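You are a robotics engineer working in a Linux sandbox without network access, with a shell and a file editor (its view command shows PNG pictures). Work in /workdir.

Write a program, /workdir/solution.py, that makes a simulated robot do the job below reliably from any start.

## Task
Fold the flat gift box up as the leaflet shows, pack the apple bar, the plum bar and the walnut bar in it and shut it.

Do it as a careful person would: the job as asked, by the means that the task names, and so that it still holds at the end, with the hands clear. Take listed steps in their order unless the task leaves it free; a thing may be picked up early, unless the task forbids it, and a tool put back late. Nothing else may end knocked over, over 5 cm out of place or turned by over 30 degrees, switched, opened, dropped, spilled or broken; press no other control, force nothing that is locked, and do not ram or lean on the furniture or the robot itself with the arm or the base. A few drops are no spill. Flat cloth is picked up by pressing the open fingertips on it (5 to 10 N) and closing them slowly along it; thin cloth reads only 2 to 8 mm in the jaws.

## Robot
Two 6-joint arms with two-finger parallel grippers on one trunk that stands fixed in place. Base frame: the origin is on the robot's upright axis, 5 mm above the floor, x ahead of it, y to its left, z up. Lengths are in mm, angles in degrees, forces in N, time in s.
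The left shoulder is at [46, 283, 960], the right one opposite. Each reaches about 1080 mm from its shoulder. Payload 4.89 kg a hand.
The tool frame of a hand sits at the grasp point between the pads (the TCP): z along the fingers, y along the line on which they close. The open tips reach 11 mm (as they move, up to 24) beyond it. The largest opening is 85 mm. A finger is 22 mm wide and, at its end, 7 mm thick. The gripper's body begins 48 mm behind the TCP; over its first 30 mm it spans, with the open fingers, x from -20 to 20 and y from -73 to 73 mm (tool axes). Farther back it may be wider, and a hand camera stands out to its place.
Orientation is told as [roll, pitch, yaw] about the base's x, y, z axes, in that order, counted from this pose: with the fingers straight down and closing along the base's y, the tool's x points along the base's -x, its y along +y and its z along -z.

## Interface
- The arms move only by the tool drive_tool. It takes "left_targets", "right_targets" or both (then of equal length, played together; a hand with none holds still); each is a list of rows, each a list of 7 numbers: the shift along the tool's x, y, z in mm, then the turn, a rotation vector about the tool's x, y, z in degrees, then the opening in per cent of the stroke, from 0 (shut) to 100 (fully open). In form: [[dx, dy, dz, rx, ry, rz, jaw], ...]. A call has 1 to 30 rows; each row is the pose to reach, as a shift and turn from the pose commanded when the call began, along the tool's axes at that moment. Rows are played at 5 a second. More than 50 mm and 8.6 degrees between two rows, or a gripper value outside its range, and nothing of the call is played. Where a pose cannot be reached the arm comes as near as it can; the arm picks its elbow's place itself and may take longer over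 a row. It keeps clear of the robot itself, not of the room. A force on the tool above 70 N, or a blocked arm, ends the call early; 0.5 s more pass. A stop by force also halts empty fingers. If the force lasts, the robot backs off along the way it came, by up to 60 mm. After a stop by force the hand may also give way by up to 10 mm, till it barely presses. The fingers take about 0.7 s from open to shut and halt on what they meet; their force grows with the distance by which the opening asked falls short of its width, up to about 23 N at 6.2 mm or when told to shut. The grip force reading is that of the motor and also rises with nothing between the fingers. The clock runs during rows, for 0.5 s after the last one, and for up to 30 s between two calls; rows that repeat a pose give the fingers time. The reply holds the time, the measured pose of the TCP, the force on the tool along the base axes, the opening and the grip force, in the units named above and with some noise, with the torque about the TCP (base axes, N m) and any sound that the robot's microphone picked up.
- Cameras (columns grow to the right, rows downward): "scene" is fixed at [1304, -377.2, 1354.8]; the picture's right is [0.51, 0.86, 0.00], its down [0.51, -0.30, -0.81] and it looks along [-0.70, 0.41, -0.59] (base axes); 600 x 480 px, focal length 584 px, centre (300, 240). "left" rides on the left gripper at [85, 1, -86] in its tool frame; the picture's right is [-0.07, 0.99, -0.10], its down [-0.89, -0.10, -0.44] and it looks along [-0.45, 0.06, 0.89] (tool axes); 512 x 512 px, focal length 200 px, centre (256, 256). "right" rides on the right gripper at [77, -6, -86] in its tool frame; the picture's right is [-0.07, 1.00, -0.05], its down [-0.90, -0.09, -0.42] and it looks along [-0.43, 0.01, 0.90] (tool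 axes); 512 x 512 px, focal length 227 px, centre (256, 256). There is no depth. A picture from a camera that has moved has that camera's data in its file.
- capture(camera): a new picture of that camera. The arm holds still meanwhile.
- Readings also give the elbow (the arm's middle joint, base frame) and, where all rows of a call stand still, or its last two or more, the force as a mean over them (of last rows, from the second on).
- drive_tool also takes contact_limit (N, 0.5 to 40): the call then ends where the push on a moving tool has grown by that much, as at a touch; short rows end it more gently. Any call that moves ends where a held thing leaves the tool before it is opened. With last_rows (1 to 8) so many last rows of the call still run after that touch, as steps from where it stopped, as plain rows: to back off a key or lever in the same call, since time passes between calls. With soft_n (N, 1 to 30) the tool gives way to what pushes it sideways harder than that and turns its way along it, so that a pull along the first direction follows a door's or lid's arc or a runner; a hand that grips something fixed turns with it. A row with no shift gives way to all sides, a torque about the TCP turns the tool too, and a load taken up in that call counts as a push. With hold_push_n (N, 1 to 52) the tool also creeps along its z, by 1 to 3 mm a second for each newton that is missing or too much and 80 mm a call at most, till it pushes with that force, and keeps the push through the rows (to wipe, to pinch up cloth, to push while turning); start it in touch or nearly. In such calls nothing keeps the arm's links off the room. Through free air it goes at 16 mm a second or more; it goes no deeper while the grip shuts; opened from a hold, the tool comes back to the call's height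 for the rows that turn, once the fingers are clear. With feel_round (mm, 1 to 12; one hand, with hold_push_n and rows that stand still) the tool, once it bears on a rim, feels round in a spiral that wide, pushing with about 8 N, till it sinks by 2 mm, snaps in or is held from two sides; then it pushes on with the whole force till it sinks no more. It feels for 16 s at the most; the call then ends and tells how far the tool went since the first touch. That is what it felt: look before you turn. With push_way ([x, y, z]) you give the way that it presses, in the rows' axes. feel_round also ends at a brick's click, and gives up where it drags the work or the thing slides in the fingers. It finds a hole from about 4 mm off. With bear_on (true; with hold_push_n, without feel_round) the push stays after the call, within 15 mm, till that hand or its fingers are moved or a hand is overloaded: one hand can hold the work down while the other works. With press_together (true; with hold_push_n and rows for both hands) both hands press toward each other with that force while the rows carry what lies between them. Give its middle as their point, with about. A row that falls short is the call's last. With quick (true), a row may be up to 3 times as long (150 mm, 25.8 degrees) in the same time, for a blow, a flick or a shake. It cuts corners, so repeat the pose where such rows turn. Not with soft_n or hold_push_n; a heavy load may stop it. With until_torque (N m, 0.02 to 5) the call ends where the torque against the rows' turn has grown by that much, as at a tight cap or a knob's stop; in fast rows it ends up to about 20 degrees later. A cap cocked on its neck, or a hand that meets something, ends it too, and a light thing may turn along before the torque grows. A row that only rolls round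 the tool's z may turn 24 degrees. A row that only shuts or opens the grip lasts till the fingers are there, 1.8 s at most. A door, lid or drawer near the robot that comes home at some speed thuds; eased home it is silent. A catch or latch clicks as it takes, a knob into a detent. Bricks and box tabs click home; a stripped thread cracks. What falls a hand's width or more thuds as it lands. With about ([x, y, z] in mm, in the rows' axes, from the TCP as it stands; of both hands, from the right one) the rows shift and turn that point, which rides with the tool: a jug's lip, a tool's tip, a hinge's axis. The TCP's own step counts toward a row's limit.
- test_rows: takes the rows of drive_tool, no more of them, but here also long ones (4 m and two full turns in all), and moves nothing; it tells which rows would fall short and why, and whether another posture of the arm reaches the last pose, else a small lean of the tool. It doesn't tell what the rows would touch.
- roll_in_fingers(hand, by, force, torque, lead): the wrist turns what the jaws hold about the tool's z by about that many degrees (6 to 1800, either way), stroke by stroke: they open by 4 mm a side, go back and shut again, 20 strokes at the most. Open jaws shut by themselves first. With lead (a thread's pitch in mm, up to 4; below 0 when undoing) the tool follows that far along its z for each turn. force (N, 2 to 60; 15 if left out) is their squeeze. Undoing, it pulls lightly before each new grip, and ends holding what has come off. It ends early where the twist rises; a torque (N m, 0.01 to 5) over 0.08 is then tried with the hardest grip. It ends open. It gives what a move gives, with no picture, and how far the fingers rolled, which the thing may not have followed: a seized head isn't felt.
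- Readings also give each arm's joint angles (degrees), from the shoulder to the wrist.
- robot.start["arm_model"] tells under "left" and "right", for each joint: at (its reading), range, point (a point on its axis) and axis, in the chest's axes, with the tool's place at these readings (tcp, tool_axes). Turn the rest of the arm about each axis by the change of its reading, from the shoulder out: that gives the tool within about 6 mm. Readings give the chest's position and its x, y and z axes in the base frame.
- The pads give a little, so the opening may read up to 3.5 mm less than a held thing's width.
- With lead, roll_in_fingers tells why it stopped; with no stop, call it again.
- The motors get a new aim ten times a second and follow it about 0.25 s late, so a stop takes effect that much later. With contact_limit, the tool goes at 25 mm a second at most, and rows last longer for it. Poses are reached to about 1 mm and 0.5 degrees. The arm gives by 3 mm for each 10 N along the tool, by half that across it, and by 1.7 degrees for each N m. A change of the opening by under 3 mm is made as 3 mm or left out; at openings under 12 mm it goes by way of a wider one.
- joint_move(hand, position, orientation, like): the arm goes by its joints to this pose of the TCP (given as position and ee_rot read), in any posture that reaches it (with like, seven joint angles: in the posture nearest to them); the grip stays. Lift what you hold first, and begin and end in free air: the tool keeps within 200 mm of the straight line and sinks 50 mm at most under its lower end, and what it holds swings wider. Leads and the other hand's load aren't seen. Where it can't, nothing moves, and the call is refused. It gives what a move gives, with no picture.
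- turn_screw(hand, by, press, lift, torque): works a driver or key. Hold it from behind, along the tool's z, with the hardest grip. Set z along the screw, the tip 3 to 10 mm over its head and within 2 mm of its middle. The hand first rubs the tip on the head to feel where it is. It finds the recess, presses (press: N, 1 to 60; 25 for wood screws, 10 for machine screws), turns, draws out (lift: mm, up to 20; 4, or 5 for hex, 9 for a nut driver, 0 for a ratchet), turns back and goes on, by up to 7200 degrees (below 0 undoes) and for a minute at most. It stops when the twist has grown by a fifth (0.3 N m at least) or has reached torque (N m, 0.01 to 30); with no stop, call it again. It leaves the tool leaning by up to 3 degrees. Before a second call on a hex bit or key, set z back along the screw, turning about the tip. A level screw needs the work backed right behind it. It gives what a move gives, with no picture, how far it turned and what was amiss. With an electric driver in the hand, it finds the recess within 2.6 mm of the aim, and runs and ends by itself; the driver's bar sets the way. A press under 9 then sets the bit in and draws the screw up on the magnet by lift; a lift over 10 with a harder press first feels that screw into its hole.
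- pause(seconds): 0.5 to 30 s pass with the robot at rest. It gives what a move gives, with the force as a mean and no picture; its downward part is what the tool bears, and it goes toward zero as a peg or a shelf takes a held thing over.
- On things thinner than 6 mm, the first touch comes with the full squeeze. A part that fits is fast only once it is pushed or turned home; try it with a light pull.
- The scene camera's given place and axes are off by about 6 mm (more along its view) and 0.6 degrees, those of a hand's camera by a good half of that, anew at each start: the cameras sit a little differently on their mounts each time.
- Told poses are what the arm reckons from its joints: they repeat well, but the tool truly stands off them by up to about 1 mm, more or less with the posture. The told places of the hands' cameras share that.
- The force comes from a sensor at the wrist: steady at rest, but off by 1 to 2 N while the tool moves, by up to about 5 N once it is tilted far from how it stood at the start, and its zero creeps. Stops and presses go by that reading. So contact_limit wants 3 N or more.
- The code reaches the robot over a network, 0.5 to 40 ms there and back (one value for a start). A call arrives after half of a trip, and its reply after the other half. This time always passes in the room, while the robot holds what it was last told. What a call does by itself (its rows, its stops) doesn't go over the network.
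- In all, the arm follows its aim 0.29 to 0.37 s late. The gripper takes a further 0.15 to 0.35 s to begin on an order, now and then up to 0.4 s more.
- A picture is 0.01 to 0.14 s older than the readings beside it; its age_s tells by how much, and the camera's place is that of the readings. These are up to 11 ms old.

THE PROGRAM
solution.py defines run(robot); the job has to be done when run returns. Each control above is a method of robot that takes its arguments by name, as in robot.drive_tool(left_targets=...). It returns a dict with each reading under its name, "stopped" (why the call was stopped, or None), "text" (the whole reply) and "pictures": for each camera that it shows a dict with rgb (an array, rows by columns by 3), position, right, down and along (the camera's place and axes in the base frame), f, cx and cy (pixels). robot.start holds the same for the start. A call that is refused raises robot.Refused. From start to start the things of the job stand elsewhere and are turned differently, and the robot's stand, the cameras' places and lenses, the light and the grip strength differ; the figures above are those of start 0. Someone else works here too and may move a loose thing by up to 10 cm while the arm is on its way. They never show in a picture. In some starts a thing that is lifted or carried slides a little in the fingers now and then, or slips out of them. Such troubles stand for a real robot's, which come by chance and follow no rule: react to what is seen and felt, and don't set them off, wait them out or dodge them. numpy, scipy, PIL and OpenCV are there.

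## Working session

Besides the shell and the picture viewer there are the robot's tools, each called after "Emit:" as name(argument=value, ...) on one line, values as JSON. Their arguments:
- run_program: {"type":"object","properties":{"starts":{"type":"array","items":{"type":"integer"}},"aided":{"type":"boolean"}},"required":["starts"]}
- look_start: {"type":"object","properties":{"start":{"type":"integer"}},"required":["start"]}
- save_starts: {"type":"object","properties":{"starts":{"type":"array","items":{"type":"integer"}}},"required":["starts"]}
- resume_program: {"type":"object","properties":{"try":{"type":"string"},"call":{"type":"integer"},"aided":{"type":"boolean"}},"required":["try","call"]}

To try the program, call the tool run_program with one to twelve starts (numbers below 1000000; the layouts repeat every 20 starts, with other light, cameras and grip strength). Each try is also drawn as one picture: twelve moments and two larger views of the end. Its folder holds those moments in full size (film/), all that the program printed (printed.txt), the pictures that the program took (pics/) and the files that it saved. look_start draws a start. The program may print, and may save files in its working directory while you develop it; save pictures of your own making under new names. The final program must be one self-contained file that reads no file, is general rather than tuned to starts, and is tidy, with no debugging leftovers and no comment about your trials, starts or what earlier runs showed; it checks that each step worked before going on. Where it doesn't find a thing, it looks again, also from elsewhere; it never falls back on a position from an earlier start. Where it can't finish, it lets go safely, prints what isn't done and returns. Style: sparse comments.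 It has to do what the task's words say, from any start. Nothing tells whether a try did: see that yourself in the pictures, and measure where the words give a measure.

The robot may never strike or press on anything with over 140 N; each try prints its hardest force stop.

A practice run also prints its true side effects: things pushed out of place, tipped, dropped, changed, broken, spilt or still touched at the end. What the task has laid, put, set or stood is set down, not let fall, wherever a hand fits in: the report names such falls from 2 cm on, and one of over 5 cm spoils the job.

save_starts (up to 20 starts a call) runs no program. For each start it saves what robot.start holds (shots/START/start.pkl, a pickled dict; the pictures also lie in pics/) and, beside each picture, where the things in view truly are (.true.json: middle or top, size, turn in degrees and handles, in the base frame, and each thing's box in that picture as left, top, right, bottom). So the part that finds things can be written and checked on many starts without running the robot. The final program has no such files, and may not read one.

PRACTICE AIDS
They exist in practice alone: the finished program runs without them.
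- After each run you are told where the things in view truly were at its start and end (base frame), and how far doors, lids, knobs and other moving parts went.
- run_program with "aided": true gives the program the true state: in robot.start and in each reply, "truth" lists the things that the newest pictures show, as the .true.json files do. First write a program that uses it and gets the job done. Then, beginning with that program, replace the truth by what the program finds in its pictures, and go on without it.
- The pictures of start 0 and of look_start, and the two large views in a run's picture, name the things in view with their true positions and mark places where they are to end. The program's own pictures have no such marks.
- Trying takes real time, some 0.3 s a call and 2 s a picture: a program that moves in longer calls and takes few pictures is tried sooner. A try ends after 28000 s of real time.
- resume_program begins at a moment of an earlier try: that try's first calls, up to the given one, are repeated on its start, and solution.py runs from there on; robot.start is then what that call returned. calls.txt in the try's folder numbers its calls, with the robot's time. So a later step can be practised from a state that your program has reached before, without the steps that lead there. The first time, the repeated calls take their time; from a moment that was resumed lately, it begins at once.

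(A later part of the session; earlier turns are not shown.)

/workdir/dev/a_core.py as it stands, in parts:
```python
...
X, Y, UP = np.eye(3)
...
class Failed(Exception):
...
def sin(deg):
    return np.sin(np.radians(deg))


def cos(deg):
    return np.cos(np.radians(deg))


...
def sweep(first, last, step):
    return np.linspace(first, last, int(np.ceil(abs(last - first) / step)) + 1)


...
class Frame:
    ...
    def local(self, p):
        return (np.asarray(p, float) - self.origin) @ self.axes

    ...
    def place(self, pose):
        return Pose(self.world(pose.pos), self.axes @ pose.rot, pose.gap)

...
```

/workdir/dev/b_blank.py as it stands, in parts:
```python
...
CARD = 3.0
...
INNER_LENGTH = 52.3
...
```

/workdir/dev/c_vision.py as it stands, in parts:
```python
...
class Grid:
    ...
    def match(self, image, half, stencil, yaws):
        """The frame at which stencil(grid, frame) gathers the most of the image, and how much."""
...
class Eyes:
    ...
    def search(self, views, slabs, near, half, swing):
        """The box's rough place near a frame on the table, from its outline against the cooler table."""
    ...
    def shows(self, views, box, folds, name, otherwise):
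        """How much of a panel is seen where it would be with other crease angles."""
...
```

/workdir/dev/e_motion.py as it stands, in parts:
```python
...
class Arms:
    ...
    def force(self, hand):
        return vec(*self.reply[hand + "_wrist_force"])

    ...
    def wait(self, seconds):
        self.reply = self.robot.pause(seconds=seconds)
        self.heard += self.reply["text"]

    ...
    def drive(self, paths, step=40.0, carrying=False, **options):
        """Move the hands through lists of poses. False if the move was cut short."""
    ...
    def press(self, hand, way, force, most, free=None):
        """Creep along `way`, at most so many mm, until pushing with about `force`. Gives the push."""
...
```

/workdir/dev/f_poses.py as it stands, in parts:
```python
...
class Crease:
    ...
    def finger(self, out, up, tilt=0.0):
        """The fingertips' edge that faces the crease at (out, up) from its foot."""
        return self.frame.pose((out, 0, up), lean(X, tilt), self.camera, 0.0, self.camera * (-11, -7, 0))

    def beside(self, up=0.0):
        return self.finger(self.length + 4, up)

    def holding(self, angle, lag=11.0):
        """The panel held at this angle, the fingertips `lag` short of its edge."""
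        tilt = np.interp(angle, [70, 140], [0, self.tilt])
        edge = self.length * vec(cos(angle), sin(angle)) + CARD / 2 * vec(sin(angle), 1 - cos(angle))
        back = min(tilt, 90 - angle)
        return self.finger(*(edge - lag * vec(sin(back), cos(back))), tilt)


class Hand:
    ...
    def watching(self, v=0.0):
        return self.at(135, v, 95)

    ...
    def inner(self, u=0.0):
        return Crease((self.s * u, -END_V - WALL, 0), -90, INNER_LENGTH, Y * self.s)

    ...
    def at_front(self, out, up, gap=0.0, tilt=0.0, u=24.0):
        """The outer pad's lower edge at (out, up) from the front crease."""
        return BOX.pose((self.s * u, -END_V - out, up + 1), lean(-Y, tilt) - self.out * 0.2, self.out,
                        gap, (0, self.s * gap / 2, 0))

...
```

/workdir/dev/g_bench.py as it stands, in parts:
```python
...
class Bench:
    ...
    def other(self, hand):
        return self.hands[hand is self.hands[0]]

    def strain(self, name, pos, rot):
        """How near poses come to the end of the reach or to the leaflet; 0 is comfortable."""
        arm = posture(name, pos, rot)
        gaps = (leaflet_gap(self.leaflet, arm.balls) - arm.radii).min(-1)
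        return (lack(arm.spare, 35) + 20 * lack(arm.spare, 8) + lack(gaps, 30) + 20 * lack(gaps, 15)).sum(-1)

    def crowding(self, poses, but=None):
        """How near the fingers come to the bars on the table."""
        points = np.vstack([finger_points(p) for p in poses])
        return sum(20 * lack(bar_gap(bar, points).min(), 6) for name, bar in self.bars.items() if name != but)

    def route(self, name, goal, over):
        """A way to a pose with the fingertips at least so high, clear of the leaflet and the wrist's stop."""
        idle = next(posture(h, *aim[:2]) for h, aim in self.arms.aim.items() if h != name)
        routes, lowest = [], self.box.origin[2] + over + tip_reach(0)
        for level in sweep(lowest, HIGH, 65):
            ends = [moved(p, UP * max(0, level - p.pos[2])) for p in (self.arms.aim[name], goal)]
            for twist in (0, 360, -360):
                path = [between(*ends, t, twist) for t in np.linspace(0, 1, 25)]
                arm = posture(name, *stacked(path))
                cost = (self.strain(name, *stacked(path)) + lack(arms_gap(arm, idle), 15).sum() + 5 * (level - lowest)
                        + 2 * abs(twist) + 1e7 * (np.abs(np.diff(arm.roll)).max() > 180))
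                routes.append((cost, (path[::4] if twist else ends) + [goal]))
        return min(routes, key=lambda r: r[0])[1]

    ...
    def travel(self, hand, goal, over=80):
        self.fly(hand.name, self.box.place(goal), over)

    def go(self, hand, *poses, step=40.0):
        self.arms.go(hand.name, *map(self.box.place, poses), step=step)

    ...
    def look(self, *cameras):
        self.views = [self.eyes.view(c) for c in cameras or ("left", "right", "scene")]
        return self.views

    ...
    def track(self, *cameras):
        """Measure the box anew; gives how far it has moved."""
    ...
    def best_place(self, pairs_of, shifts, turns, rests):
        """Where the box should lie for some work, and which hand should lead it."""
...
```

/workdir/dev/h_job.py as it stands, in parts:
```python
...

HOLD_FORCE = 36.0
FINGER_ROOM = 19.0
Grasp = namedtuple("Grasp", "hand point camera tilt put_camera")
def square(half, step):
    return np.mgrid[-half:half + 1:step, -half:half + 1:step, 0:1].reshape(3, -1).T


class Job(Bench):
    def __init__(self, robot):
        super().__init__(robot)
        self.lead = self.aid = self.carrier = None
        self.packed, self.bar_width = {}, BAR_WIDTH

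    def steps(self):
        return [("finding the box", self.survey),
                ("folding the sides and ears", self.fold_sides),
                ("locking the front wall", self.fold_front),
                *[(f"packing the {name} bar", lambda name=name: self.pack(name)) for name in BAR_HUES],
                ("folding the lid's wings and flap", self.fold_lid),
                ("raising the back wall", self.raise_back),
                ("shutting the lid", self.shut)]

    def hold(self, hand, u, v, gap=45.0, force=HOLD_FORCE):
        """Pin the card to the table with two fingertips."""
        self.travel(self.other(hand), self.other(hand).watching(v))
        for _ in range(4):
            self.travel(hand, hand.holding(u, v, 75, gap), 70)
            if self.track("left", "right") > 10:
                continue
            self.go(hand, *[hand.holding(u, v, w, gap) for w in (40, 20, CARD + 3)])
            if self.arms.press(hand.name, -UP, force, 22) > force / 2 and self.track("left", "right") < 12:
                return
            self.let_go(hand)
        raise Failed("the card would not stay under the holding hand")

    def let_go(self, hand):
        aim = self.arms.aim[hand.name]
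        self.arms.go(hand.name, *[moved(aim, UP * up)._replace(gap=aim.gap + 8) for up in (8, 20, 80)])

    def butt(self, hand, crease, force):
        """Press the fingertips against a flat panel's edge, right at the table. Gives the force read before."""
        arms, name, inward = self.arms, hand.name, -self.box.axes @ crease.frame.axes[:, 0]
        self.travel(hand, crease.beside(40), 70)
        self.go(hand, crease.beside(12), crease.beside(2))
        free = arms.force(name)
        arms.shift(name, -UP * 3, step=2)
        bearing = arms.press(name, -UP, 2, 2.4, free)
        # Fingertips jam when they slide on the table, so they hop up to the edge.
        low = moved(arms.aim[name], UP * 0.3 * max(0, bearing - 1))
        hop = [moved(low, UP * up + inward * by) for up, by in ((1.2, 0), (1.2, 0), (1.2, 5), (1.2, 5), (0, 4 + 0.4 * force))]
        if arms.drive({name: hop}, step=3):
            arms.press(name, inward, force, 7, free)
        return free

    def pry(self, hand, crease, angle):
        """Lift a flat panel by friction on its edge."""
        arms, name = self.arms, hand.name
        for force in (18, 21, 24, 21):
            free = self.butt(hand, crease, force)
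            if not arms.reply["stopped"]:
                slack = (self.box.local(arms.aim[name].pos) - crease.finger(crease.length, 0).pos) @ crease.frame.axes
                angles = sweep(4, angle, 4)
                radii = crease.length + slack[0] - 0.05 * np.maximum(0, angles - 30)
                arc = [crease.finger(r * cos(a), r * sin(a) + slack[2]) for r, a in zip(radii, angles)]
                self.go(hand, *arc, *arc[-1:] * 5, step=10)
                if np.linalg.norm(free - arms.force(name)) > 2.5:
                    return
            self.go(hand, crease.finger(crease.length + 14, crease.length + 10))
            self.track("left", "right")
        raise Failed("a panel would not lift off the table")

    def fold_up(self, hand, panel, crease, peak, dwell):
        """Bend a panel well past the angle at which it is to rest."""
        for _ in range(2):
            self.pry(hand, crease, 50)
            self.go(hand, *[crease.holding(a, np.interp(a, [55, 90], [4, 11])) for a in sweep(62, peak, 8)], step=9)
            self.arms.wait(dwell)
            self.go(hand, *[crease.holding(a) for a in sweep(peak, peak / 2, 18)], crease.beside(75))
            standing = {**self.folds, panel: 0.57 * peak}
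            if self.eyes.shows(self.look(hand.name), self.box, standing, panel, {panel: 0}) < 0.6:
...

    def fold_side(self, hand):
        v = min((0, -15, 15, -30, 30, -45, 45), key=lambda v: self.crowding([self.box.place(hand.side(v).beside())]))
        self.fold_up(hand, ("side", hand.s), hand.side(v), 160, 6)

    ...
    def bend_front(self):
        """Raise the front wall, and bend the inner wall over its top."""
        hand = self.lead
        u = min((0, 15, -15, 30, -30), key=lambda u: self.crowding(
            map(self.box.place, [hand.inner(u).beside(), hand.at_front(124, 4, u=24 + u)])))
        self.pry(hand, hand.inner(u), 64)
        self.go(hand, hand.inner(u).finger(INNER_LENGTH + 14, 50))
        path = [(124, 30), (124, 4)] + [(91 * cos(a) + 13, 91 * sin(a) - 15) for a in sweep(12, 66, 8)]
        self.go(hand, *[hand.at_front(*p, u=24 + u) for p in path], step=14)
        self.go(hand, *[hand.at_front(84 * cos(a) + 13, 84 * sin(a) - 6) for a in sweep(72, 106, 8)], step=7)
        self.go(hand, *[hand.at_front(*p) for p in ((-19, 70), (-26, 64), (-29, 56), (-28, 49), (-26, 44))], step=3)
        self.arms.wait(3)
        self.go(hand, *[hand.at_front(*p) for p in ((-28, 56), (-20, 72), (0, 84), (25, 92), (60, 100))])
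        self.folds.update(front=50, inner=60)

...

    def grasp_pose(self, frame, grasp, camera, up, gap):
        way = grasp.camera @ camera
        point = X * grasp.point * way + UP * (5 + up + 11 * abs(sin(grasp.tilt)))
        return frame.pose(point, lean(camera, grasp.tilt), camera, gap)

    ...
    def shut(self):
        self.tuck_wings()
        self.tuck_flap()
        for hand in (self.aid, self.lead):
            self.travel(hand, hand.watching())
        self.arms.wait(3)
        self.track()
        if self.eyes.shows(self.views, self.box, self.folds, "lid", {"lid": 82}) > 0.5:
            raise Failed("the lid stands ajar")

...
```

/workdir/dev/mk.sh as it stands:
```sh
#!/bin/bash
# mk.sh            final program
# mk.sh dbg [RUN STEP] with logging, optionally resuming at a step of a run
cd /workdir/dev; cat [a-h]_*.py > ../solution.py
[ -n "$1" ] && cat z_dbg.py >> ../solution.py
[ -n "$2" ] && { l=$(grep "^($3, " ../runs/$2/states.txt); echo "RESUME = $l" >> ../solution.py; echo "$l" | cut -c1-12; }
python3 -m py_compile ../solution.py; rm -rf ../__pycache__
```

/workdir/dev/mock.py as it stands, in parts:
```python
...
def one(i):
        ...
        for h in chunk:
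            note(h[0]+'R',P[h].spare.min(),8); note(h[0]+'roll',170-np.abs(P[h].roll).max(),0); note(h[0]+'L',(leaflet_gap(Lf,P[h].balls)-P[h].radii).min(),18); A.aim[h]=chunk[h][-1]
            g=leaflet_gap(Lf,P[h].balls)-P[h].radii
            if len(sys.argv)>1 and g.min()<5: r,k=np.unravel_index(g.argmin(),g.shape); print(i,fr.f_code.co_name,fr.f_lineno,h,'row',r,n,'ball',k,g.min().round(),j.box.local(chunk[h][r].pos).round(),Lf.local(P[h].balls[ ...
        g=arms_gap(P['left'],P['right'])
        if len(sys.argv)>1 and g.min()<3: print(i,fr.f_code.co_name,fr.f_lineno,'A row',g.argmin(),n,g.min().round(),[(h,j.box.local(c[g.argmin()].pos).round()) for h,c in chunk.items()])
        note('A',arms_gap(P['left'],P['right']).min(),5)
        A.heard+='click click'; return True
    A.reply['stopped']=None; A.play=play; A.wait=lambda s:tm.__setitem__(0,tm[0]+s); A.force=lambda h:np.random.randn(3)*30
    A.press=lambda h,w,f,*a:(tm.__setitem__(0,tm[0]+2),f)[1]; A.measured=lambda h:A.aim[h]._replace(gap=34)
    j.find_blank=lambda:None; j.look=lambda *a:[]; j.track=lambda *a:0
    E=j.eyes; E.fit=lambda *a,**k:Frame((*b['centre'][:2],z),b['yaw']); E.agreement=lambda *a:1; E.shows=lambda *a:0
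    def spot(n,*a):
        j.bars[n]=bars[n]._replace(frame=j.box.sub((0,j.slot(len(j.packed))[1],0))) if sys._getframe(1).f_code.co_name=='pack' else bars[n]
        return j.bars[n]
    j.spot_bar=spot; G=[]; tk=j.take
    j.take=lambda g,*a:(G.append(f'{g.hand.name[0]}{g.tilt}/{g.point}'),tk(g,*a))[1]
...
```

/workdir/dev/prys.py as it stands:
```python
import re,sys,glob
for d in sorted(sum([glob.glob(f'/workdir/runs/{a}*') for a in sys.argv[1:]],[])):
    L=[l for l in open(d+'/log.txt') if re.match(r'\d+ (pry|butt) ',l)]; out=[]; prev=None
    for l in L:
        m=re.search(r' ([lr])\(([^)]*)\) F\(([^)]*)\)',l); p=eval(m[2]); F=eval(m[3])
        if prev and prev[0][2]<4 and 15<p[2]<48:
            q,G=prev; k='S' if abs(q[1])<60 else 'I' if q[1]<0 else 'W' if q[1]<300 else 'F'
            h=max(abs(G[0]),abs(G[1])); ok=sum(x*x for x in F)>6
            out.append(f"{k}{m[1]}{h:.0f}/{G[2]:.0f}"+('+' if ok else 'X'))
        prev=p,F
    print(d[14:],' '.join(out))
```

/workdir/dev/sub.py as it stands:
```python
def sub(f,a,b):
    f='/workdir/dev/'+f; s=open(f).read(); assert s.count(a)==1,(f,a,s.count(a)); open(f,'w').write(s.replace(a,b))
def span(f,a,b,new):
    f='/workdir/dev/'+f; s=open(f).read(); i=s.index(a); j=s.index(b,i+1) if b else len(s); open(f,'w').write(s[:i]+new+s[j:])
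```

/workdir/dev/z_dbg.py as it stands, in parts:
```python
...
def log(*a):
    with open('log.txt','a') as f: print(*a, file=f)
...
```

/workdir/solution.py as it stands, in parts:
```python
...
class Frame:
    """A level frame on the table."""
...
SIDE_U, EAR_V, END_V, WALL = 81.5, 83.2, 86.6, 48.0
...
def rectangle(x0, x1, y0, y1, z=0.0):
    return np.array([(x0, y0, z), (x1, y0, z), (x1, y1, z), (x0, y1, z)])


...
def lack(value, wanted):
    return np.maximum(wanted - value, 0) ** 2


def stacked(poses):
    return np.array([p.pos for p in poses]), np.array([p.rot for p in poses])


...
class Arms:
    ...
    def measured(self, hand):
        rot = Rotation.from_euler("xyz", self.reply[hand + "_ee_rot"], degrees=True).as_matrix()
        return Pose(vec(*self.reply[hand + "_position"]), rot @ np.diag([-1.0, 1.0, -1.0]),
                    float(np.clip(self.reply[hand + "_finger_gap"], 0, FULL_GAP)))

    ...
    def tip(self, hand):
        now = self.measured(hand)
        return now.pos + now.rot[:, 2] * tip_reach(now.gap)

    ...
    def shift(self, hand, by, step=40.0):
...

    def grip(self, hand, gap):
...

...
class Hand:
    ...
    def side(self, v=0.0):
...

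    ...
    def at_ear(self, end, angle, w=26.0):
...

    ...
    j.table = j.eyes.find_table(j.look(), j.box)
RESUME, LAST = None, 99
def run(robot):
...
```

```bash
cd /workdir/dev; python3 - <<'E'
import re,glob
z=[]
for d in glob.glob('/workdir/runs/03[14]*'):
    for l in open(d+'/log.txt'):
        if re.match(r'\d+ (pry|butt) ',l):
            m=re.search(r' ([lr])\(([^)]*)\) F\(([^)]*)\)',l); p=eval(m[2]); F=eval(m[3])
            if p[2]<1.5 and 1.5<F[2]<6 and abs(F[0])+abs(F[1])<4: z.append(p[2])
import numpy as np; print(len(z),np.percentile(z,[0,5,25,50,75,95,100]))
from sub import *
span('h_job.py','    def hold(','    def let_go','''    def hold(self, hand, u, v, gap=45.0, force=36.0):
        """Pin the card to the table with two fingertips."""
        self.travel(self.other(hand), self.other(hand).watching(v))
        for _ in range(4):
            self.travel(hand, hand.holding(u, v, 75, gap), 70)
            if self.track("left", "right") > 10:
                continue
            self.go(hand, *[hand.holding(u, v, w, gap) for w in (40, 20, CARD + 3)])
            self.unloaded = self.arms.force(hand.name)
            if self.arms.press(hand.name, -UP, force, 22) > force / 2 and self.track("left", "right") < 12:
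                return
            self.let_go(hand)
        raise Failed("the card would not stay under the holding hand")

''')
sub('h_job.py','HOLD_FORCE = 36.0\n','')
sub('h_job.py','self.lead = self.aid = self.carrier = None','self.lead = self.aid = self.carrier = self.unloaded = None')
sub('h_job.py','for up in (8, 20, 80)]','for up in (10, 20, 30, 84)]')
span('h_job.py','    def butt(','    def fold_side(','''    def butt(self, hand, crease, force):
        """Press the fingertips against a flat panel's edge, right at the table. Gives the force read before."""
        arms, name, inward = self.arms, hand.name, -self.box.axes @ crease.frame.axes[:, 0]
        arms.press(self.other(hand).name, -UP, min(2.1 * force, 60), 9, self.unloaded)
        self.travel(hand, crease.beside(40), 70)
        self.go(hand, crease.beside(12), crease.beside(2))
        free = arms.force(name)
        self.go(hand, crease.beside(-1.3), step=2)
        bearing = (arms.force(name) - free)[2]
        level = -1.3 + 0.3 * (bearing - 1.2) if bearing > 0.9 else 0.2
        if arms.drive({name: [self.box.place(crease.finger(crease.length + out, level)) for out in (4, 4, -0.4 * force)]}, 3):
            arms.press(name, inward, force, 6, free)
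        return free

    def pry(self, hand, panel, crease, force, angle):
        """Lift a flat panel by friction on its edge, so far that it stays off the table."""
        arms, name = self.arms, hand.name
        for effort in (1, 1.15, 1.3, 1, 1.3):
            free, lifted = self.butt(hand, crease, force * effort), False
            if not arms.reply["stopped"]:
                slack = (self.box.local(arms.aim[name].pos) - crease.finger(crease.length, 0).pos) @ crease.frame.axes
                arc = [crease.prying(a, slack, force * effort) for a in sweep(4, angle, 4)]
                self.go(hand, *arc, *arc[-1:] * 5, step=10)
                lifted = np.linalg.norm(free - arms.force(name)) > 2.5
            self.go(hand, crease.finger(crease.length + 12, crease.length))
            self.folds[panel] = 0.45 * angle * lifted
            self.track()
            if lifted:
                return
        raise Failed("a panel would not lift off the table")

    def stands(self, hand, panel, angle):
        """Whether a panel that should now rest at this angle has left its flat place."""
        self.folds[panel] = angle
        return self.eyes.shows(self.look(hand.name), self.box, self.folds, panel, {panel: 0}) < 0.5

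    def fold_up(self, hand, panel, crease, peak, dwell):
        """Bend a panel well past the angle at which it is to rest."""
        for _ in range(3):
            self.pry(hand, panel, crease, 27, 50)
            self.go(hand, crease.beside(12), crease.beside(2), *map(crease.scooping, sweep(15, 55, 8)),
                    *map(crease.holding, sweep(66, peak, 8)), step=12)
            self.arms.wait(dwell)
            self.go(hand, *map(crease.holding, sweep(peak, peak / 2, 18)), crease.beside(75))
            if self.stands(hand, panel, 0.56 * peak):
                return
        raise Failed("a panel would not stand")

''')
sub('h_job.py','''        self.pry(hand, hand.inner(u), 64)
        self.go(hand, hand.inner(u).finger(INNER_LENGTH + 14, 50))
        path = [(124, 30), (124, 4)]''','''        self.pry(hand, "inner", hand.inner(u), 19, 62)
        self.travel(hand, hand.at_front(124, 50, u=24 + u), 50)
        path = [(124, 30), (124, 4)]''')
sub('f_poses.py','INNER_LENGTH, Y * self.s)','INNER_LENGTH, X * self.far)')
sub('f_poses.py','''    def holding(self, angle, lag''','''    def prying(self, angle, slack, force):
        """The aim that keeps up the push on the edge, given how far the arm gave way at the table."""
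        return self.finger((self.length + slack[0]) * cos(angle) - 3 * sin(angle),
                           (self.length - 0.27 * force) * sin(angle) + slack[2] + 2 * cos(angle))

    def scooping(self, angle):
        return self.finger((self.length - 5) * cos(angle), max(2, self.length * sin(angle) - 11))

    def holding(self, angle, lag''')
E
grep -n "def bend_front" -A42 h_job.py | head -5
```

```text
169 [-1.  -0.5  0.   0.1  0.3  0.6  1.1]
124:    def bend_front(self):
125-        """Raise the front wall, and bend the inner wall over its top."""
126-        hand = self.lead
127-        u = min((0, 15, -15, 30, -30), key=lambda u: self.crowding(
128-            map(self.box.place, [hand.inner(u).beside(), hand.at_front(124, 4, u=24 + u)])))
```

```bash
cd /workdir/dev; python3 - <<'E'
from sub import *
sub('h_job.py','''        self.go(hand, crease.beside(-1.3), step=2)
        bearing = (arms.force(name) - free)[2]
        level = -1.3 + 0.3 * (bearing - 1.2) if bearing > 0.9 else 0.2
''','''        self.go(hand, crease.beside(-2), step=1.5)
        over_table = (arms.force(name) - free)[2] > 1.2
        level = self.box.local(arms.tip(name))[2] - 0.2 if over_table else 0.3
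''')
span('h_job.py','    def fold_side(','    def grasp_pose','''    def watch(self):
        for hand in self.hands:
            self.travel(hand, hand.watching())
        self.track()

    def place_blank(self):
        """Slide the blank to where both hands can work on it."""
        for tries_left in (3, 2, 1, 0):
            place, self.lead = self.best_place(tray_pairs, square(200, 20), [0], rectangle(-100, 100, -120, 130))
            self.aid = self.other(self.lead)
            if place is self.box or not tries_left:
                return
            self.hold(self.aid, 25, 40, force=12)
            self.arms.shift(self.aid.name, place.origin - self.box.origin, step=8)
            self.box = Frame(place.origin, self.box.yaw)
            self.let_go(self.aid)
            self.watch()

    def fold_sides(self):
        self.place_blank()
        for hand in (self.lead, self.aid):
            self.hold(self.other(hand), 25, 0)
            v = min((0, -15, 15, -30, 30, -45, 45), key=lambda v: self.crowding([self.box.place(hand.side(v).beside())]))
            self.fold_up(hand, ("side", hand.s), hand.side(v), 160, 6)
            self.let_go(self.other(hand))

    def bend_ears(self, hand):
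        self.hold(self.other(hand), 25, 0)
        for end, peak in ((1, 163), (-1, 156)):
            self.travel(hand, hand.at_ear(end, -42), 72)
            self.go(hand, *[hand.at_ear(end, a) for a in sweep(-25, peak, 14)], step=15)
            self.arms.wait(3)
            self.go(hand, *[hand.at_ear(end, a) for a in sweep(peak, peak / 2, 25)], hand.at_ear(end, peak / 2, 75))
            self.folds["ear", hand.s, end] = 90
        self.go(hand, *[hand.side().finger(30, up, 12) for up in (75, 34)])
        self.go(hand, *[hand.side().finger(out, 34, 12) for out in (10, 0, 0, 0, 20)], hand.side().beside(75), step=20)
        self.let_go(self.other(hand))

    def fold_ears(self):
        undone = self.aid, self.lead
        for _ in range(3):
            for hand in undone:
                self.bend_ears(hand)
            self.watch()
            undone = [hand for hand in self.hands if not all(self.stands(("ear", hand.s, end)) for end in (1, -1))]
            if not undone:
                return
        raise Failed("an ear would not stay bent")

    def bend_front(self):
        """Raise the front wall, and bend the inner wall over its top."""
        hand = self.lead
        u = min((0, 15, -15, 30, -30), key=lambda u: self.crowding(
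            map(self.box.place, [hand.inner(u).beside(), hand.at_front(124, 4, u=24 + u)])))
        self.pry(hand, "inner", hand.inner(u), 19, 62)
        for _ in range(3):
            self.travel(hand, hand.at_front(124, 30, u=24 + u), 50)
            path = [(124, 4)] + [(91 * cos(a) + 13, 91 * sin(a) - 15) for a in sweep(12, 66, 8)]
            self.go(hand, *[hand.at_front(*p, u=24 + u) for p in path], step=14)
            self.go(hand, *[hand.at_front(84 * cos(a) + 13, 84 * sin(a) - 6) for a in sweep(72, 106, 8)], step=7)
            self.go(hand, *[hand.at_front(*p) for p in ((-19, 70), (-26, 64), (-29, 56), (-28, 49), (-26, 44))], step=3)
            self.arms.wait(3)
            self.go(hand, *[hand.at_front(*p) for p in ((-28, 56), (-20, 72), (0, 84), (25, 92), (60, 100))])
            self.folds.update(front=48, inner=64)
            self.track()
            if self.eyes.shows(self.views, self.box, self.folds, "inner", {"front": 0, "inner": 25}) < 0.5:
                return
        raise Failed("the front wall would not stand")

    def clamp_front(self):
        """Push the front wall upright with one finger, and fold the inner wall down against it with the other."""
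        arms, hand = self.arms, self.lead
        for _ in range(3):
            self.go(hand, *[hand.at_front(out, up, 70, 42) for out, up in ((85, 80), (65, 55), (47, 33))])
            self.go(hand, *[hand.at_front(44 * cos(a) + 1, 44 * sin(a) + 1, 70, 42) for a in sweep(48, 90, 10)])
            self.go(hand, hand.at_front(1, 45, 42, 42), step=0.7)
            self.go(hand, hand.at_front(1, 34, 40, 36), hand.at_front(1, 27, 32, 27), step=1.5)
            if arms.measured(hand.name).gap < 38:
                arms.heard = ""
                self.go(hand, *[hand.at_front(1, *p) for p in ((24, 21, 17), (21, 14, 8), (19, 8, 0))], step=2)
                return
            arms.grip(hand.name, 70)
            self.go(hand, hand.at_front(25, 95, 70, 42), hand.at_front(85, 95, 70, 42))
            self.track()
        raise Failed("the inner wall would not fold down")

    def fold_front(self):
        """One hand clamps the doubled wall; the other presses its tabs into the base."""
        arms, hand, aid = self.arms, self.lead, self.aid
        self.hold(aid, 35, 36, gap=20)
        self.bend_front()
        self.clamp_front()
        self.let_go(aid)
        self.go(aid, *[aid.holding(58, -EAR_V, w, 0) for w in (85, 70, 60)], step=15)
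        free = arms.force(aid.name)
        for force, clamp in ((8, 8), (20, 8), (32, 8), (45, 8), (60, 8), (60, 0)):
            if arms.heard.count("click") < 2:
                if clamp != arms.aim[hand.name].gap:
                    arms.grip(hand.name, clamp)
                arms.press(aid.name, -UP, force, 10, free)
        arms.grip(hand.name, 30)
        arms.press(aid.name, -UP, 45, 6, free)
        arms.wait(2)
        arms.shift(aid.name, UP * 50)
        arms.shift(hand.name, UP * 60)
        if "click" not in arms.heard:
            raise Failed("the tabs did not click home")
        self.folds.update(dict.fromkeys([("side", 1), ("side", -1), "front", "top", "inner"], 90))
        self.watch()

''')
span('h_job.py','    def stands(','    def fold_up','''    def stands(self, panel):
        """Whether the newest pictures show that a panel has left its flat place."""
        return self.eyes.shows(self.views, self.box, self.folds, panel, {panel: 0}) < 0.5

''')
sub('h_job.py','''            if self.stands(hand, panel, 0.56 * peak):
''','''            self.folds[panel] = 0.56 * peak
            self.look(hand.name)
            if self.stands(panel):
''')
sub('h_job.py','''        for hand in (self.aid, self.lead):
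            self.travel(hand, hand.watching())
        self.arms.wait(3)
        self.track()
''','''        self.travel(self.aid, self.aid.watching())
        self.arms.wait(3)
        self.watch()
''')
sub('g_bench.py','def strain(self, name, pos, rot):','def strain(self, name, pos, rot, room=30):')
sub('g_bench.py','lack(gaps, 30) + 20 * lack(gaps, 15)','lack(gaps, room) + 20 * lack(gaps, room / 2)')
sub('g_bench.py','self.strain(name, *stacked(path)) +','self.strain(name, *stacked(path), 55) +')
sub('g_bench.py','(path[::4] if twist else ends) + [goal]','[ends[0], *(path[::4] if twist else ends), goal]')
sub('mock.py',"A.force=lambda h:np.random.randn(3)*30","A.force=lambda h:np.random.randn(3)*30; A.tip=lambda h:A.aim[h].pos+A.aim[h].rot[:,2]*24")
E
OMP_NUM_THREADS=1 python3 -u mock.py | sed 's/Lerr.*265.0\]//'; ./mk.sh dbg; sed -i 's/^RESUME, LAST = None, 99/RESUME, LAST = None, 2/' ../solution.py
```

```text
0 (0 0 0 l) r0/0 l0/0 r0/0 (-25 -25 30 l)  
1 (0 0 0 l) r0/0 l0/0 r0/0 (-150 25 0 l)  
2 (-20 -20 0 r) (0 0 0 r) r0/0 r0/0 r0/0 (-25 25 -15 l)  
3 (0 0 0 l) l0/0 r0/0 l0/0 (-25 25 0 r)  
4 (-40 0 0 l) (0 0 0 l) l0/0 r-24/-12 r0/0 (-125 75 -15 r)  
5 (160 -20 0 r) (0 0 0 r) r0/0 r0/0 r0/0 (-200 75 -30 r)  
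6 (-20 20 0 r) (0 0 0 r) r12/0 r0/0 r0/0 (0 0 0 l)  
7 (0 0 0 r) l0/0 l0/0 r0/0 (-25 0 30 l)  
8 (180 20 0 l) (0 0 0 l) r0/0 r0/0 r0/0 (-75 25 0 r)  fold_up:lR=7
9 (0 0 0 l) r0/0 r0/0 r12/12 (-125 25 0 r)  
10 (0 0 0 r) r-12/0 r0/0 r0/0 (-75 -25 0 l)  
11 (0 0 0 l) r0/0 r0/0 r-12/0 (-125 100 0 r)  survey:lL=18
12 (-60 0 0 l) (0 0 0 l) r0/0 r0/0 r0/0 (-50 50 15 r)  
13 (0 0 0 r) r0/0 r0/0 r0/0 (0 50 30 r)  
14 (0 0 0 l) r0/0 r0/0 l0/0 (-100 50 0 r)  
15 (200 40 0 l) (0 0 0 l) r0/0 r0/0 r0/0 (-50 -50 0 l)  
16 (0 0 0 l) r0/0 r0/0 r12/0 (-150 0 0 r)  
17 (0 0 0 l) r0/0 l0/0 r0/0 (-75 0 0 r)  
18 (0 0 0 l) r0/0 r0/0 r0/0 (-25 25 0 r)  survey:lL=4
19 (0 0 0 l) r0/0 r0/0 l-12/0 (-75 -50 30 l)  
```

Emit:
run_program(starts=[8,11,5,14], aided=true)

```text
start 8: the program ran to its end; ended at 188 s after 139 calls; force stops 1, the hardest at 70 N; side effects: none; picture: runs/037_start8/film.png
truly, at the start (base frame, mm): flat gift box middle [423.0, -217.0, 748.0], turned -105.0 degrees; apple bar middle [453.0, 5.0, 756.0], turned 150.0 degrees; flat gift box inside top [425.0, -218.0, 750.0], turned -105.0 degrees; plum bar middle [786.0, -59.0, 756.0], turned 142.0 degrees; walnut bar middle [618.0, -29.0, 756.0], turned -169.0 degrees; leaflet middle [599.0, 164.0, 879.0], turned -16.0 degrees; flat gift box right lid wing middle [610.0, -366.0, 748.0], turned to 0.0 degrees (shut 90.0, open 0.0); flat gift box lid flap middle [729.0, -299.0, 748.0], turned to 0.0 degrees (shut 90.0, open 0.0); flat gift box lid middle [632.0, -273.0, 748.0], turned to 0.0 degrees (shut 90.0, open 0.0); flat gift box right back ear middle [502.0, -348.0, 748.0], turned to 0.0 degrees (shut 90.0, open 0.0); flat gift box back wall middle [530.0, -246.0, 748.0],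 turned to -0.0 degrees (shut 90.0, open 0.0); flat gift box left lid wing middle [660.0, -182.0, 748.0], turned to 0.0 degrees (shut 90.0, open 0.0); flat gift box left side middle [450.0, -115.0, 748.0], turned to 0.0 degrees (shut 90.0, open 0.0); flat gift box left back ear middle [557.0, -144.0, 748.0], turned to 0.0 degrees (shut 90.0, open 0.0); flat gift box right side middle [396.0, -319.0, 748.0], turned to 0.0 degrees (shut 90.0, open 0.0); flat gift box left front ear middle [342.0, -86.0, 748.0], turned to -0.0 degrees (shut 90.0, open 0.0)
truly, at the end (base frame, mm): flat gift box middle [572.0, -142.0, 748.0], turned -103.0 degrees; apple bar middle [454.0, 7.0, 756.0], turned 152.0 degrees; flat gift box inside top [574.0, -143.0, 750.0], turned -103.0 degrees; plum bar middle [788.0, -46.0, 756.0], turned 157.0 degrees; walnut bar middle [618.0, -29.0, 756.0], turned -169.0 degrees; leaflet middle [599.0, 164.0, 879.0], turned -16.0 degrees; flat gift box right front ear middle [439.0, -221.0, 749.0], turned to 0.1 degrees (shut 90.0, open 0.0); flat gift box right side middle [549.0, -246.0, 749.0], turned to 1.0 degrees (shut 90.0, open 0.0)
truly, parts that move: flat gift box right lid wing turns from 90 (shut) to 0 (open) degrees: 0 at the start, 0 to 0 on the way, 0 at the end; flat gift box lid flap turns from 90 (shut) to 0 (open) degrees: 0 at the start, 0 to 0 on the way, 0 at the end; flat gift box lid turns from 90 (shut) to 0 (open) degrees: 0 at the start, 0 to 0 on the way, 0 at the end; flat gift box right back ear turns from 90 (shut) to 0 (open) degrees: 0 at the start, 0 to 0.2 on the way, 0.2 at the end; flat gift box back wall turns from 90 (shut) to 0 (open) degrees: -0 at the start, -0 to -0 on the way, -0 at the end; flat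 gift box left lid wing turns from 90 (shut) to 0 (open) degrees: 0 at the start, 0 to 0 on the way, 0 at the end; flat gift box left side turns from 90 (shut) to 0 (open) degrees: 0 at the start, 0 to 152.9 on the way, 90 at the end; flat gift box left back ear turns from 90 (shut) to 0 (open) degrees: 0 at the start, -52.5 to 0 on the way, -25.9 at the end
FAILED a panel would not lift off the table

start 11: the program ran to its end; ended at 258 s after 180 calls; force stops 0; side effects: none; picture: runs/037_start11/film.png
truly, at the start (base frame, mm): flat gift box middle [548.0, -312.0, 738.0], turned -100.0 degrees; apple bar middle [699.0, -55.0, 745.0], turned -141.0 degrees; flat gift box inside top [549.0, -313.0, 740.0], turned -100.0 degrees; plum bar middle [512.0, -19.0, 745.0], turned 166.0 degrees; walnut bar middle [909.0, -127.0, 745.0], turned 55.0 degrees; leaflet middle [672.0, 117.0, 869.0], turned -8.0 degrees; flat gift box right side middle [530.0, -417.0, 738.0], turned to 0.0 degrees (shut 90.0, open 0.0); flat gift box right front ear middle [419.0, -397.0, 738.0], turned to -0.0 degrees (shut 90.0, open 0.0); flat gift box front wall middle [439.0, -294.0, 738.0], turned to -0.0 degrees (shut 90.0, open 0.0); flat gift box wall top middle [412.0, -289.0, 738.0], turned to -0.0 degrees (shut 90.0, open 0.0); flat gift box inner wall middle [385.0, -284.0, 738.0], turned to 0.0 degrees (shut 90.0, open 0.0); flat gift box right back ear middle [639.0, -435.0, 738.0], turned to 0.0 degrees (shut 90.0, open 0.0); flat gift box back wall middle [657.0, -331.0, 738.0], turned to -0.0 degrees (shut 90.0, open 0.0); flat gift box left side middle [566.0, -208.0, 738.0], turned to 0.0 degrees (shut 90.0, open 0.0); flat gift box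 left front ear middle [455.0, -189.0, 738.0], turned to -0.0 degrees (shut 90.0, open 0.0); flat gift box left back ear middle [674.0, -227.0, 738.0], turned to 0.0 degrees (shut 90.0, open 0.0)
truly, at the end (base frame, mm): flat gift box middle [565.0, -318.0, 738.0], turned -102.0 degrees; apple bar middle [699.0, -55.0, 745.0], turned -141.0 degrees; flat gift box inside top [567.0, -318.0, 740.0], turned -102.0 degrees; plum bar middle [512.0, -19.0, 745.0], turned 166.0 degrees; walnut bar middle [909.0, -127.0, 745.0], turned 55.0 degrees; flat gift box right front ear middle [438.0, -390.0, 760.0], turned to -24.1 degrees (shut 90.0, open 0.0); flat gift box right side middle [548.0, -401.0, 762.0], turned to 80.3 degrees (shut 90.0, open 0.0); flat gift box inner wall middle [472.0, -298.0, 780.0], turned to 92.4 degrees (shut 90.0, open 0.0); flat gift box wall top middle [449.0, -293.0, 777.0], turned to 42.0 degrees (shut 90.0, open 0.0); flat gift box front wall middle [465.0, -296.0, 756.0], turned to 47.5 degrees (shut 90.0, open 0.0); flat gift box right back ear middle [651.0, -434.0, 760.0], turned to -23.0 degrees (shut 90.0, open 0.0); flat gift box left front ear middle [480.0, -198.0, 760.0], turned to -30.8 degrees (shut 90.0, open 0.0); flat gift box left side middle [583.0, -235.0, 762.0], turned to 82.5 degrees (shut 90.0, open 0.0)
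truly, parts that move: flat gift box right side turns from 90 (shut) to 0 (open) degrees: 0 at the start, 0 to 151.7 on the way, 80.3 at the end; flat gift box right front ear turns from 90 (shut) to 0 (open) degrees: -0 at the start, -48.5 to 0.1 on the way, -24.1 at the end; flat gift box front wall turns from 90 (shut) to 0 (open) degrees: -0 at the start, -0 to 83.5 on the way, 47.5 at the end; flat gift box wall top turns from 90 (shut) to 0 (open) degrees: -0 at the start, -4.3 to 74.2 on the way, 42 at the end; flat gift box inner wall turns from 90 (shut) to 0 (open) degrees: 0 at the start, 0 to 154.5 on the way, 92.4 at the end; flat gift box right back ear turns from 90 (shut) to 0 (open) degrees: 0 at the start, -48.4 to 0 on the way, -23 at the end; flat gift box back wall turns from 90 (shut) to 0 (open) degrees: -0 at the start, -0 to 0.6 on the way, -0 at the end; flat gift box left side turns from 90 (shut) to 0 (open) degrees: 0 at the start, 0 to 154.7 on the way, 82.5 at the end
FAILED the tabs did not click home

start 5: the program ran to its end; ended at 252 s after 169 calls; force stops 0; side effects: none; picture: runs/037_start5/film.png
truly, at the start (base frame, mm): flat gift box middle [480.0, -259.0, 747.0], turned -80.0 degrees; apple bar middle [624.0, -68.0, 754.0], turned -10.0 degrees; flat gift box inside top [482.0, -259.0, 749.0], turned -80.0 degrees; plum bar middle [366.0, 36.0, 754.0], turned -46.0 degrees; walnut bar middle [751.0, -66.0, 754.0], turned 123.0 degrees; leaflet middle [630.0, 150.0, 878.0], turned -8.0 degrees; flat gift box right side middle [498.0, -363.0, 747.0], turned to 0.0 degrees (shut 90.0, open 0.0); flat gift box right back ear middle [607.0, -344.0, 747.0], turned to 0.0 degrees (shut 90.0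, open 0.0); flat gift box right front ear middle [387.0, -382.0, 747.0], turned to -0.0 degrees (shut 90.0, open 0.0); flat gift box right lid wing middle [713.0, -316.0, 747.0], turned to 0.0 degrees (shut 90.0, open 0.0); flat gift box left back ear middle [571.0, -136.0, 747.0], turned to 0.0 degrees (shut 90.0, open 0.0); flat gift box back wall middle [590.0, -240.0, 747.0], turned to -0.0 degrees (shut 90.0, open 0.0); flat gift box left lid wing middle [681.0, -128.0, 747.0], turned to 0.0 degrees (shut 90.0, open 0.0); flat gift box left side middle [463.0, -155.0, 747.0], turned to 0.0 degrees (shut 90.0, open 0.0); flat gift box front wall middle [371.0, -278.0, 747.0], turned to -0.0 degrees (shut 90.0, open 0.0); flat gift box wall top middle [344.0, -282.0, 747.0], turned to -0.0 degrees (shut 90.0, open 0.0)
truly, at the end (base frame, mm): flat gift box middle [642.0, -256.0, 747.0], turned -91.0 degrees; apple bar middle [624.0, -68.0, 754.0], turned -10.0 degrees; flat gift box inside top [644.0, -256.0, 749.0], turned -91.0 degrees; plum bar middle [366.0, 36.0, 754.0], turned -46.0 degrees; walnut bar middle [758.0, -62.0, 754.0], turned 132.0 degrees; flat gift box right front ear middle [532.0, -353.0, 769.0], turned to -31.5 degrees (shut 90.0, open 0.0); flat gift box wall top middle [522.0, -253.0, 785.0], turned to 41.9 degrees (shut 90.0, open 0.0); flat gift box inner wall middle [546.0, -253.0, 788.0], turned to 92.3 degrees (shut 90.0, open 0.0); flat gift box right side middle [640.0, -340.0, 771.0], turned to 83.0 degrees (shut 90.0, open 0.0); flat gift box front wall middle [539.0, -253.0, 765.0], turned to 46.0 degrees (shut 90.0, open 0.0); leaflet middle [630.0, 150.0, 878.0], turned -8.0 degrees
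truly, parts that move: flat gift box right side turns from 90 (shut) to 0 (open) degrees: 0 at the start, 0 to 156.1 on the way, 83 at the end; flat gift box right back ear turns from 90 (shut) to 0 (open) degrees: 0 at the start, -63.4 to 0 on the way, -32 at the end; flat gift box right front ear turns from 90 (shut) to 0 (open) degrees: -0 at the start, -63.4 to -0 on the way, -31.5 at the end; flat gift box right lid wing turns from 90 (shut) to 0 (open) degrees: 0 at the start, 0 to 0.8 on the way, 0.8 at the end; flat gift box left back ear turns from 90 (shut) to 0 (open) degrees: 0 at the start, -52.7 to 0 on the way, -26.2 at the end; flat gift box back wall turns from 90 (shut) to 0 (open) degrees: -0 at the start, -0 to 3 on the way, -0 at the end; flat gift box left lid wing turns from 90 (shut) to 0 (open) degrees: 0 at the start, 0 to 0 on the way, 0 at the end; flat gift box left side turns from 90 (shut) to 0 (open) degrees: 0 at the start, 0 to 153 on the way, 81.7 at the end
FAILED the tabs did not click home

start 14: the program ran to its end; ended at 206 s after 129 calls; force stops 0; side effects: none; picture: runs/037_start14/film.png
truly, at the start (base frame, mm): flat gift box middle [625.0, -200.0, 740.0], turned -104.0 degrees; apple bar middle [549.0, 32.0, 747.0], turned 62.0 degrees; flat gift box inside top [626.0, -200.0, 741.0], turned -104.0 degrees; plum bar middle [780.0, 20.0, 747.0], turned -31.0 degrees; walnut bar middle [665.0, 4.0, 747.0], turned -160.0 degrees; leaflet middle [775.0, 190.0, 871.0], turned -6.0 degrees; flat gift box right side middle [600.0, -302.0, 740.0], turned to 0.0 degrees (shut 90.0, open 0.0); flat gift box right back ear middle [707.0, -328.0, 740.0], turned to 0.0 degrees (shut 90.0, open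 0.0); flat gift box back wall middle [732.0, -226.0, 740.0], turned to -0.0 degrees (shut 90.0, open 0.0); flat gift box right front ear middle [491.0, -276.0, 740.0], turned to -0.0 degrees (shut 90.0, open 0.0); flat gift box front wall middle [517.0, -174.0, 740.0], turned to -0.0 degrees (shut 90.0, open 0.0); flat gift box left side middle [649.0, -97.0, 740.0], turned to 0.0 degrees (shut 90.0, open 0.0); flat gift box right lid wing middle [815.0, -344.0, 740.0], turned to 0.0 degrees (shut 90.0, open 0.0); flat gift box wall top middle [490.0, -167.0, 740.0], turned to -0.0 degrees (shut 90.0, open 0.0); flat gift box left back ear middle [756.0, -123.0, 740.0], turned to 0.0 degrees (shut 90.0, open 0.0); flat gift box lid middle [835.0, -250.0, 740.0], turned to 0.0 degrees (shut 90.0, open 0.0)
truly, at the end (base frame, mm): flat gift box middle [643.0, -203.0, 740.0], turned -106.0 degrees; apple bar middle [549.0, 32.0, 747.0], turned 62.0 degrees; flat gift box inside top [645.0, -203.0, 741.0], turned -106.0 degrees; plum bar middle [780.0, 20.0, 747.0], turned -31.0 degrees; walnut bar middle [665.0, 4.0, 747.0], turned -160.0 degrees; flat gift box right front ear middle [512.0, -269.0, 762.0], turned to -31.0 degrees (shut 90.0, open 0.0); flat gift box right side middle [620.0, -284.0, 764.0], turned to 82.5 degrees (shut 90.0, open 0.0); flat gift box inner wall middle [551.0, -177.0, 781.0], turned to 92.2 degrees (shut 90.0, open 0.0)
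truly, parts that move: flat gift box right side turns from 90 (shut) to 0 (open) degrees: 0 at the start, 0 to 154.9 on the way, 82.5 at the end; flat gift box right back ear turns from 90 (shut) to 0 (open) degrees: 0 at the start, -59.4 to 0.1 on the way, -30.6 at the end; flat gift box back wall turns from 90 (shut) to 0 (open) degrees: -0 at the start, -0 to 0.5 on the way, 0 at the end; flat gift box right front ear turns from 90 (shut) to 0 (open) degrees: -0 at the start, -59.4 to 0.1 on the way, -31 at the end; flat gift box front wall turns from 90 (shut) to 0 (open) degrees: -0 at the start, -0 to 82.3 on the way, 46.5 at the end; flat gift box left side turns from 90 (shut) to 0 (open) degrees: 0 at the start, 0 to 152.9 on the way, 81 at the end; flat gift box right lid wing turns from 90 (shut) to 0 (open) degrees: 0 at the start, 0 to 0.2 on the way, 0.2 at the end; flat gift box wall top turns from 90 (shut) to 0 (open) degrees: -0 at the start, -16.7 to 74.8 on the way, 42.3 at the end
FAILED the tabs did not click home
```

```bash
cd /workdir; python3 - <<'E'
import sys; sys.path.insert(0,'dev')
from sub import *
sub('h_job.py','''("folding the sides and ears", self.fold_sides),''','''("folding the sides", self.fold_sides),
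                ("folding the ears", self.fold_ears),''')
E
python3 dev/prys.py 037; dev/st 037_start8 1 130 130 | grep -v "agreem\|,\(39\|40\|41\|[123]\)) F(-*0,-*0,-*0) |$"
```

```text
037_start11 Sl25/5+ Sr28/0X Sr30/-0X Sr34/1X Sr30/-0+ Il16/5+
037_start14 Sl22/3+ Sr23/1+ Il17/6+
037_start5 Sl23/6+ Sr27/-0+ Il16/4+
037_start8 Sl25/4+ Sr2/3X Sr18/3X Sr8/3X Sr5/18X Sr9/1X Sr4/19X Sr11/5X
STEP 1 24 folding the sides and ears
   best_place (180,20,0) 0 left
25 hold 35s l(-135,40,95) F(0,-0,0) | B(0,1,2,0d)
26 hold 37s r(14,39,79) F(0,0,-1) g45 |
   track 0.2 err(0'8,0'8,0'4,0'1)
29 hold 39s r(14,39,10) F(0,1,-1) g45 |
30 hold 40s r(14,40,7) F(0,-0,3) g45 |
31 hold 40s r(14,40,7) F(0,-1,10) g45 |
   track 0.2 err(0'9,0'9,0'4,0'1)
34 place_blank 46s r(-50,207,7) F(3,-3,9) g46 | B(-55,124,2,4d)
35 let_go 48s r(15,39,88) F(0,0,-1) g54 | B(12,-45,2,4d)
36 watch 50s l(-135,0,95) F(-0,-0,0) |
37 watch 52s r(134,0,95) F(-0,0,-0) |
   track 55.9 err(0'4,1'3,0'4,0'1)
   best_place (0,0,0) 0 left
44 hold 56s l(-135,-0,95) F(-0,0,0) | B(1,1,2,-0d)
45 hold 58s r(14,-0,79) F(1,1,-0) g45 |
   track 0.5 err(0'7,1'1,0'4,0'2)
48 hold 59s r(14,-0,10) F(0,0,-0) g45 |
49 hold 61s r(14,0,6) F(0,-2,23) g46 |
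50 hold 62s r(14,0,6) F(-0,-3,33) g47 |
   track 0.2 err(0'7,0'9,0'4,0'2)
53 butt 64s r(14,0,6) F(-0,-5,54) g48 |
56 butt 69s l(-144,-44,0) F(0,-1,4) |
57 butt 71s l(-138,-44,0) F(-25,-2,3) |
58 pry 75s l(-119,-44,38) F(-17,-2,15) | B(2,1,2,0d) LS=52
59 pry 76s l(-152,-44,48) F(0,-0,0) | LS=24
   track 2.3 err(-0'1,1'5,0'4,0'1)
63 fold_up 82s l(-61,-44,19) F(-11,-6,16) | B(-0,1,2,-0d) LS=146 LFE=-22 LBE=-22
64 fold_up 89s l(-58,-44,15) F(-2,-0,8) r(14,1,6) F(3,-5,54) g48 | LS=153 LFE=-52 LBE=-52
65 fold_up 91s l(-143,-44,75) F(0,-0,0) | LS=89 LFE=-26 LBE=-26
   shows 0.00
67 let_go 92s r(13,-0,70) F(1,0,-1) g54 |
68 hold 95s r(134,-0,95) F(-0,-0,-0) |
69 hold 98s l(-15,0,79) F(1,0,0) g45 |
   track 1.2 err(0'3,1'1,0'4,0'1)
72 hold 99s l(-15,-0,10) F(1,0,0) g45 |
73 hold 101s l(-15,0,7) F(0,-3,21) g46 |
74 hold 102s l(-15,0,7) F(-1,-3,31) g47 |
   track 0.6 err(0'1,1'5,0'4,0'1)
77 butt 104s l(-15,1,7) F(-2,-7,49) g48 |
79 butt 107s r(143,0,2) F(-1,0,-0) |
80 butt 109s r(144,-0,-0) F(-2,-1,3) |
81 butt 111s r(137,0,-0) F(-1,-1,3) | B(-2,2,2,-0d)  stopped in row 7 (left hand): the force on the tool passed its limit at 70 N 
82 pry 112s r(153,-0,47) F(-0,-0,-1) | 
   track 2.9 err(0'1,1'3,0'4,0'2)
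86 butt 114s l(-14,3,7) F(-1,-2,20) g46 | B(0,1,2,0d) 
87 butt 115s r(145,0,40) F(-0,-0,0) | 
88 butt 116s r(145,0,1) F(-0,0,-0) | 
89 butt 118s r(145,0,-0) F(0,0,3) | 
90 butt 120s r(134,0,-0) F(17,0,2) | B(-6,2,2,0d) 
91 butt 121s r(130,0,-0) F(18,0,3) | B(-9,2,2,0d) 
92 butt 122s r(128,0,0) F(17,-0,3) | B(-12,2,2,0d) 
93 pry 126s r(109,-0,30) F(-0,-0,-0) | 
94 pry 127s r(153,-0,48) F(-0,0,-0) | 
   track 12.9 err(-0'0,1'4,0'4,0'1)
98 butt 129s l(-3,2,5) F(-5,-6,36) g48 | B(-0,1,2,0d) 
99 butt 130s r(145,-0,39) F(-0,-0,-0) | 
100 butt 131s r(145,-0,2) F(-0,-0,-0) | 
101 butt 132s r(145,-0,-0) F(0,-1,5) | 
102 butt 135s r(133,0,0) F(17,-0,3) | B(-6,2,2,-1d) 
103 butt 137s r(124,0,0) F(8,-0,3) | B(-16,2,2,-1d) 
104 pry 142s r(109,-0,30) F(-0,-0,-0) | 
105 pry 143s r(153,-1,47) F(-0,0,-0) | 
   track 17.6 err(-0'5,1'3,0'4,0'1)
109 butt 146s l(14,2,-9) F(5,1,18) g60 | B(-1,1,2,0d) 
110 butt 147s r(145,-0,40) F(-0,-0,-0) | 
111 butt 148s r(145,-1,1) F(-0,-0,0) | 
112 butt 149s r(145,-0,-0) F(0,-0,4) | 
113 butt 151s r(133,-0,0) F(8,0,1) | B(-7,1,2,0d) p(-155,193,10,-112d) 
114 butt 153s r(128,0,-0) F(8,-0,1) | B(-12,1,2,0d) p(-158,194,10,-109d) 
115 pry 157s r(111,-0,32) F(0,0,-0) | RS=1 
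116 pry 158s r(153,-0,47) F(-1,0,-0) | 
   track 12.3 err(-1'3,1'3,0'4,0'1)
120 butt 160s l(24,1,-16) F(1,-4,19) g68 | B(-1,2,2,0d) 
121 butt 161s r(145,-1,40) F(-0,0,-0) | 
122 butt 162s r(145,-1,2) F(0,0,-0) | 
123 butt 164s r(145,-0,-0) F(0,0,2) | 
124 butt 166s r(131,-0,-0) F(10,-1,2) | B(-9,2,2,-1d) p(-151,192,10,-105d) LS=93 LFE=-20 
125 butt 167s r(125,-0,0) F(10,-0,5) | B(-15,3,2,-1d) a(-135,-145,10,-107d) p(-154,192,10,-102d) RS=0 LS=100 LFE=-16 
126 pry 171s r(109,-0,29) F(-0,0,-0) | RS=1 LS=102 LFE=-17 
127 pry 172s r(153,-0,48) F(-0,0,-0) | 
   track 16.0 err(-0'3,1'3,0'4,-0'1)
FAILED a panel would not lift off the table
END LS=90 LFE=-17 LBE=-26 RS=1
```

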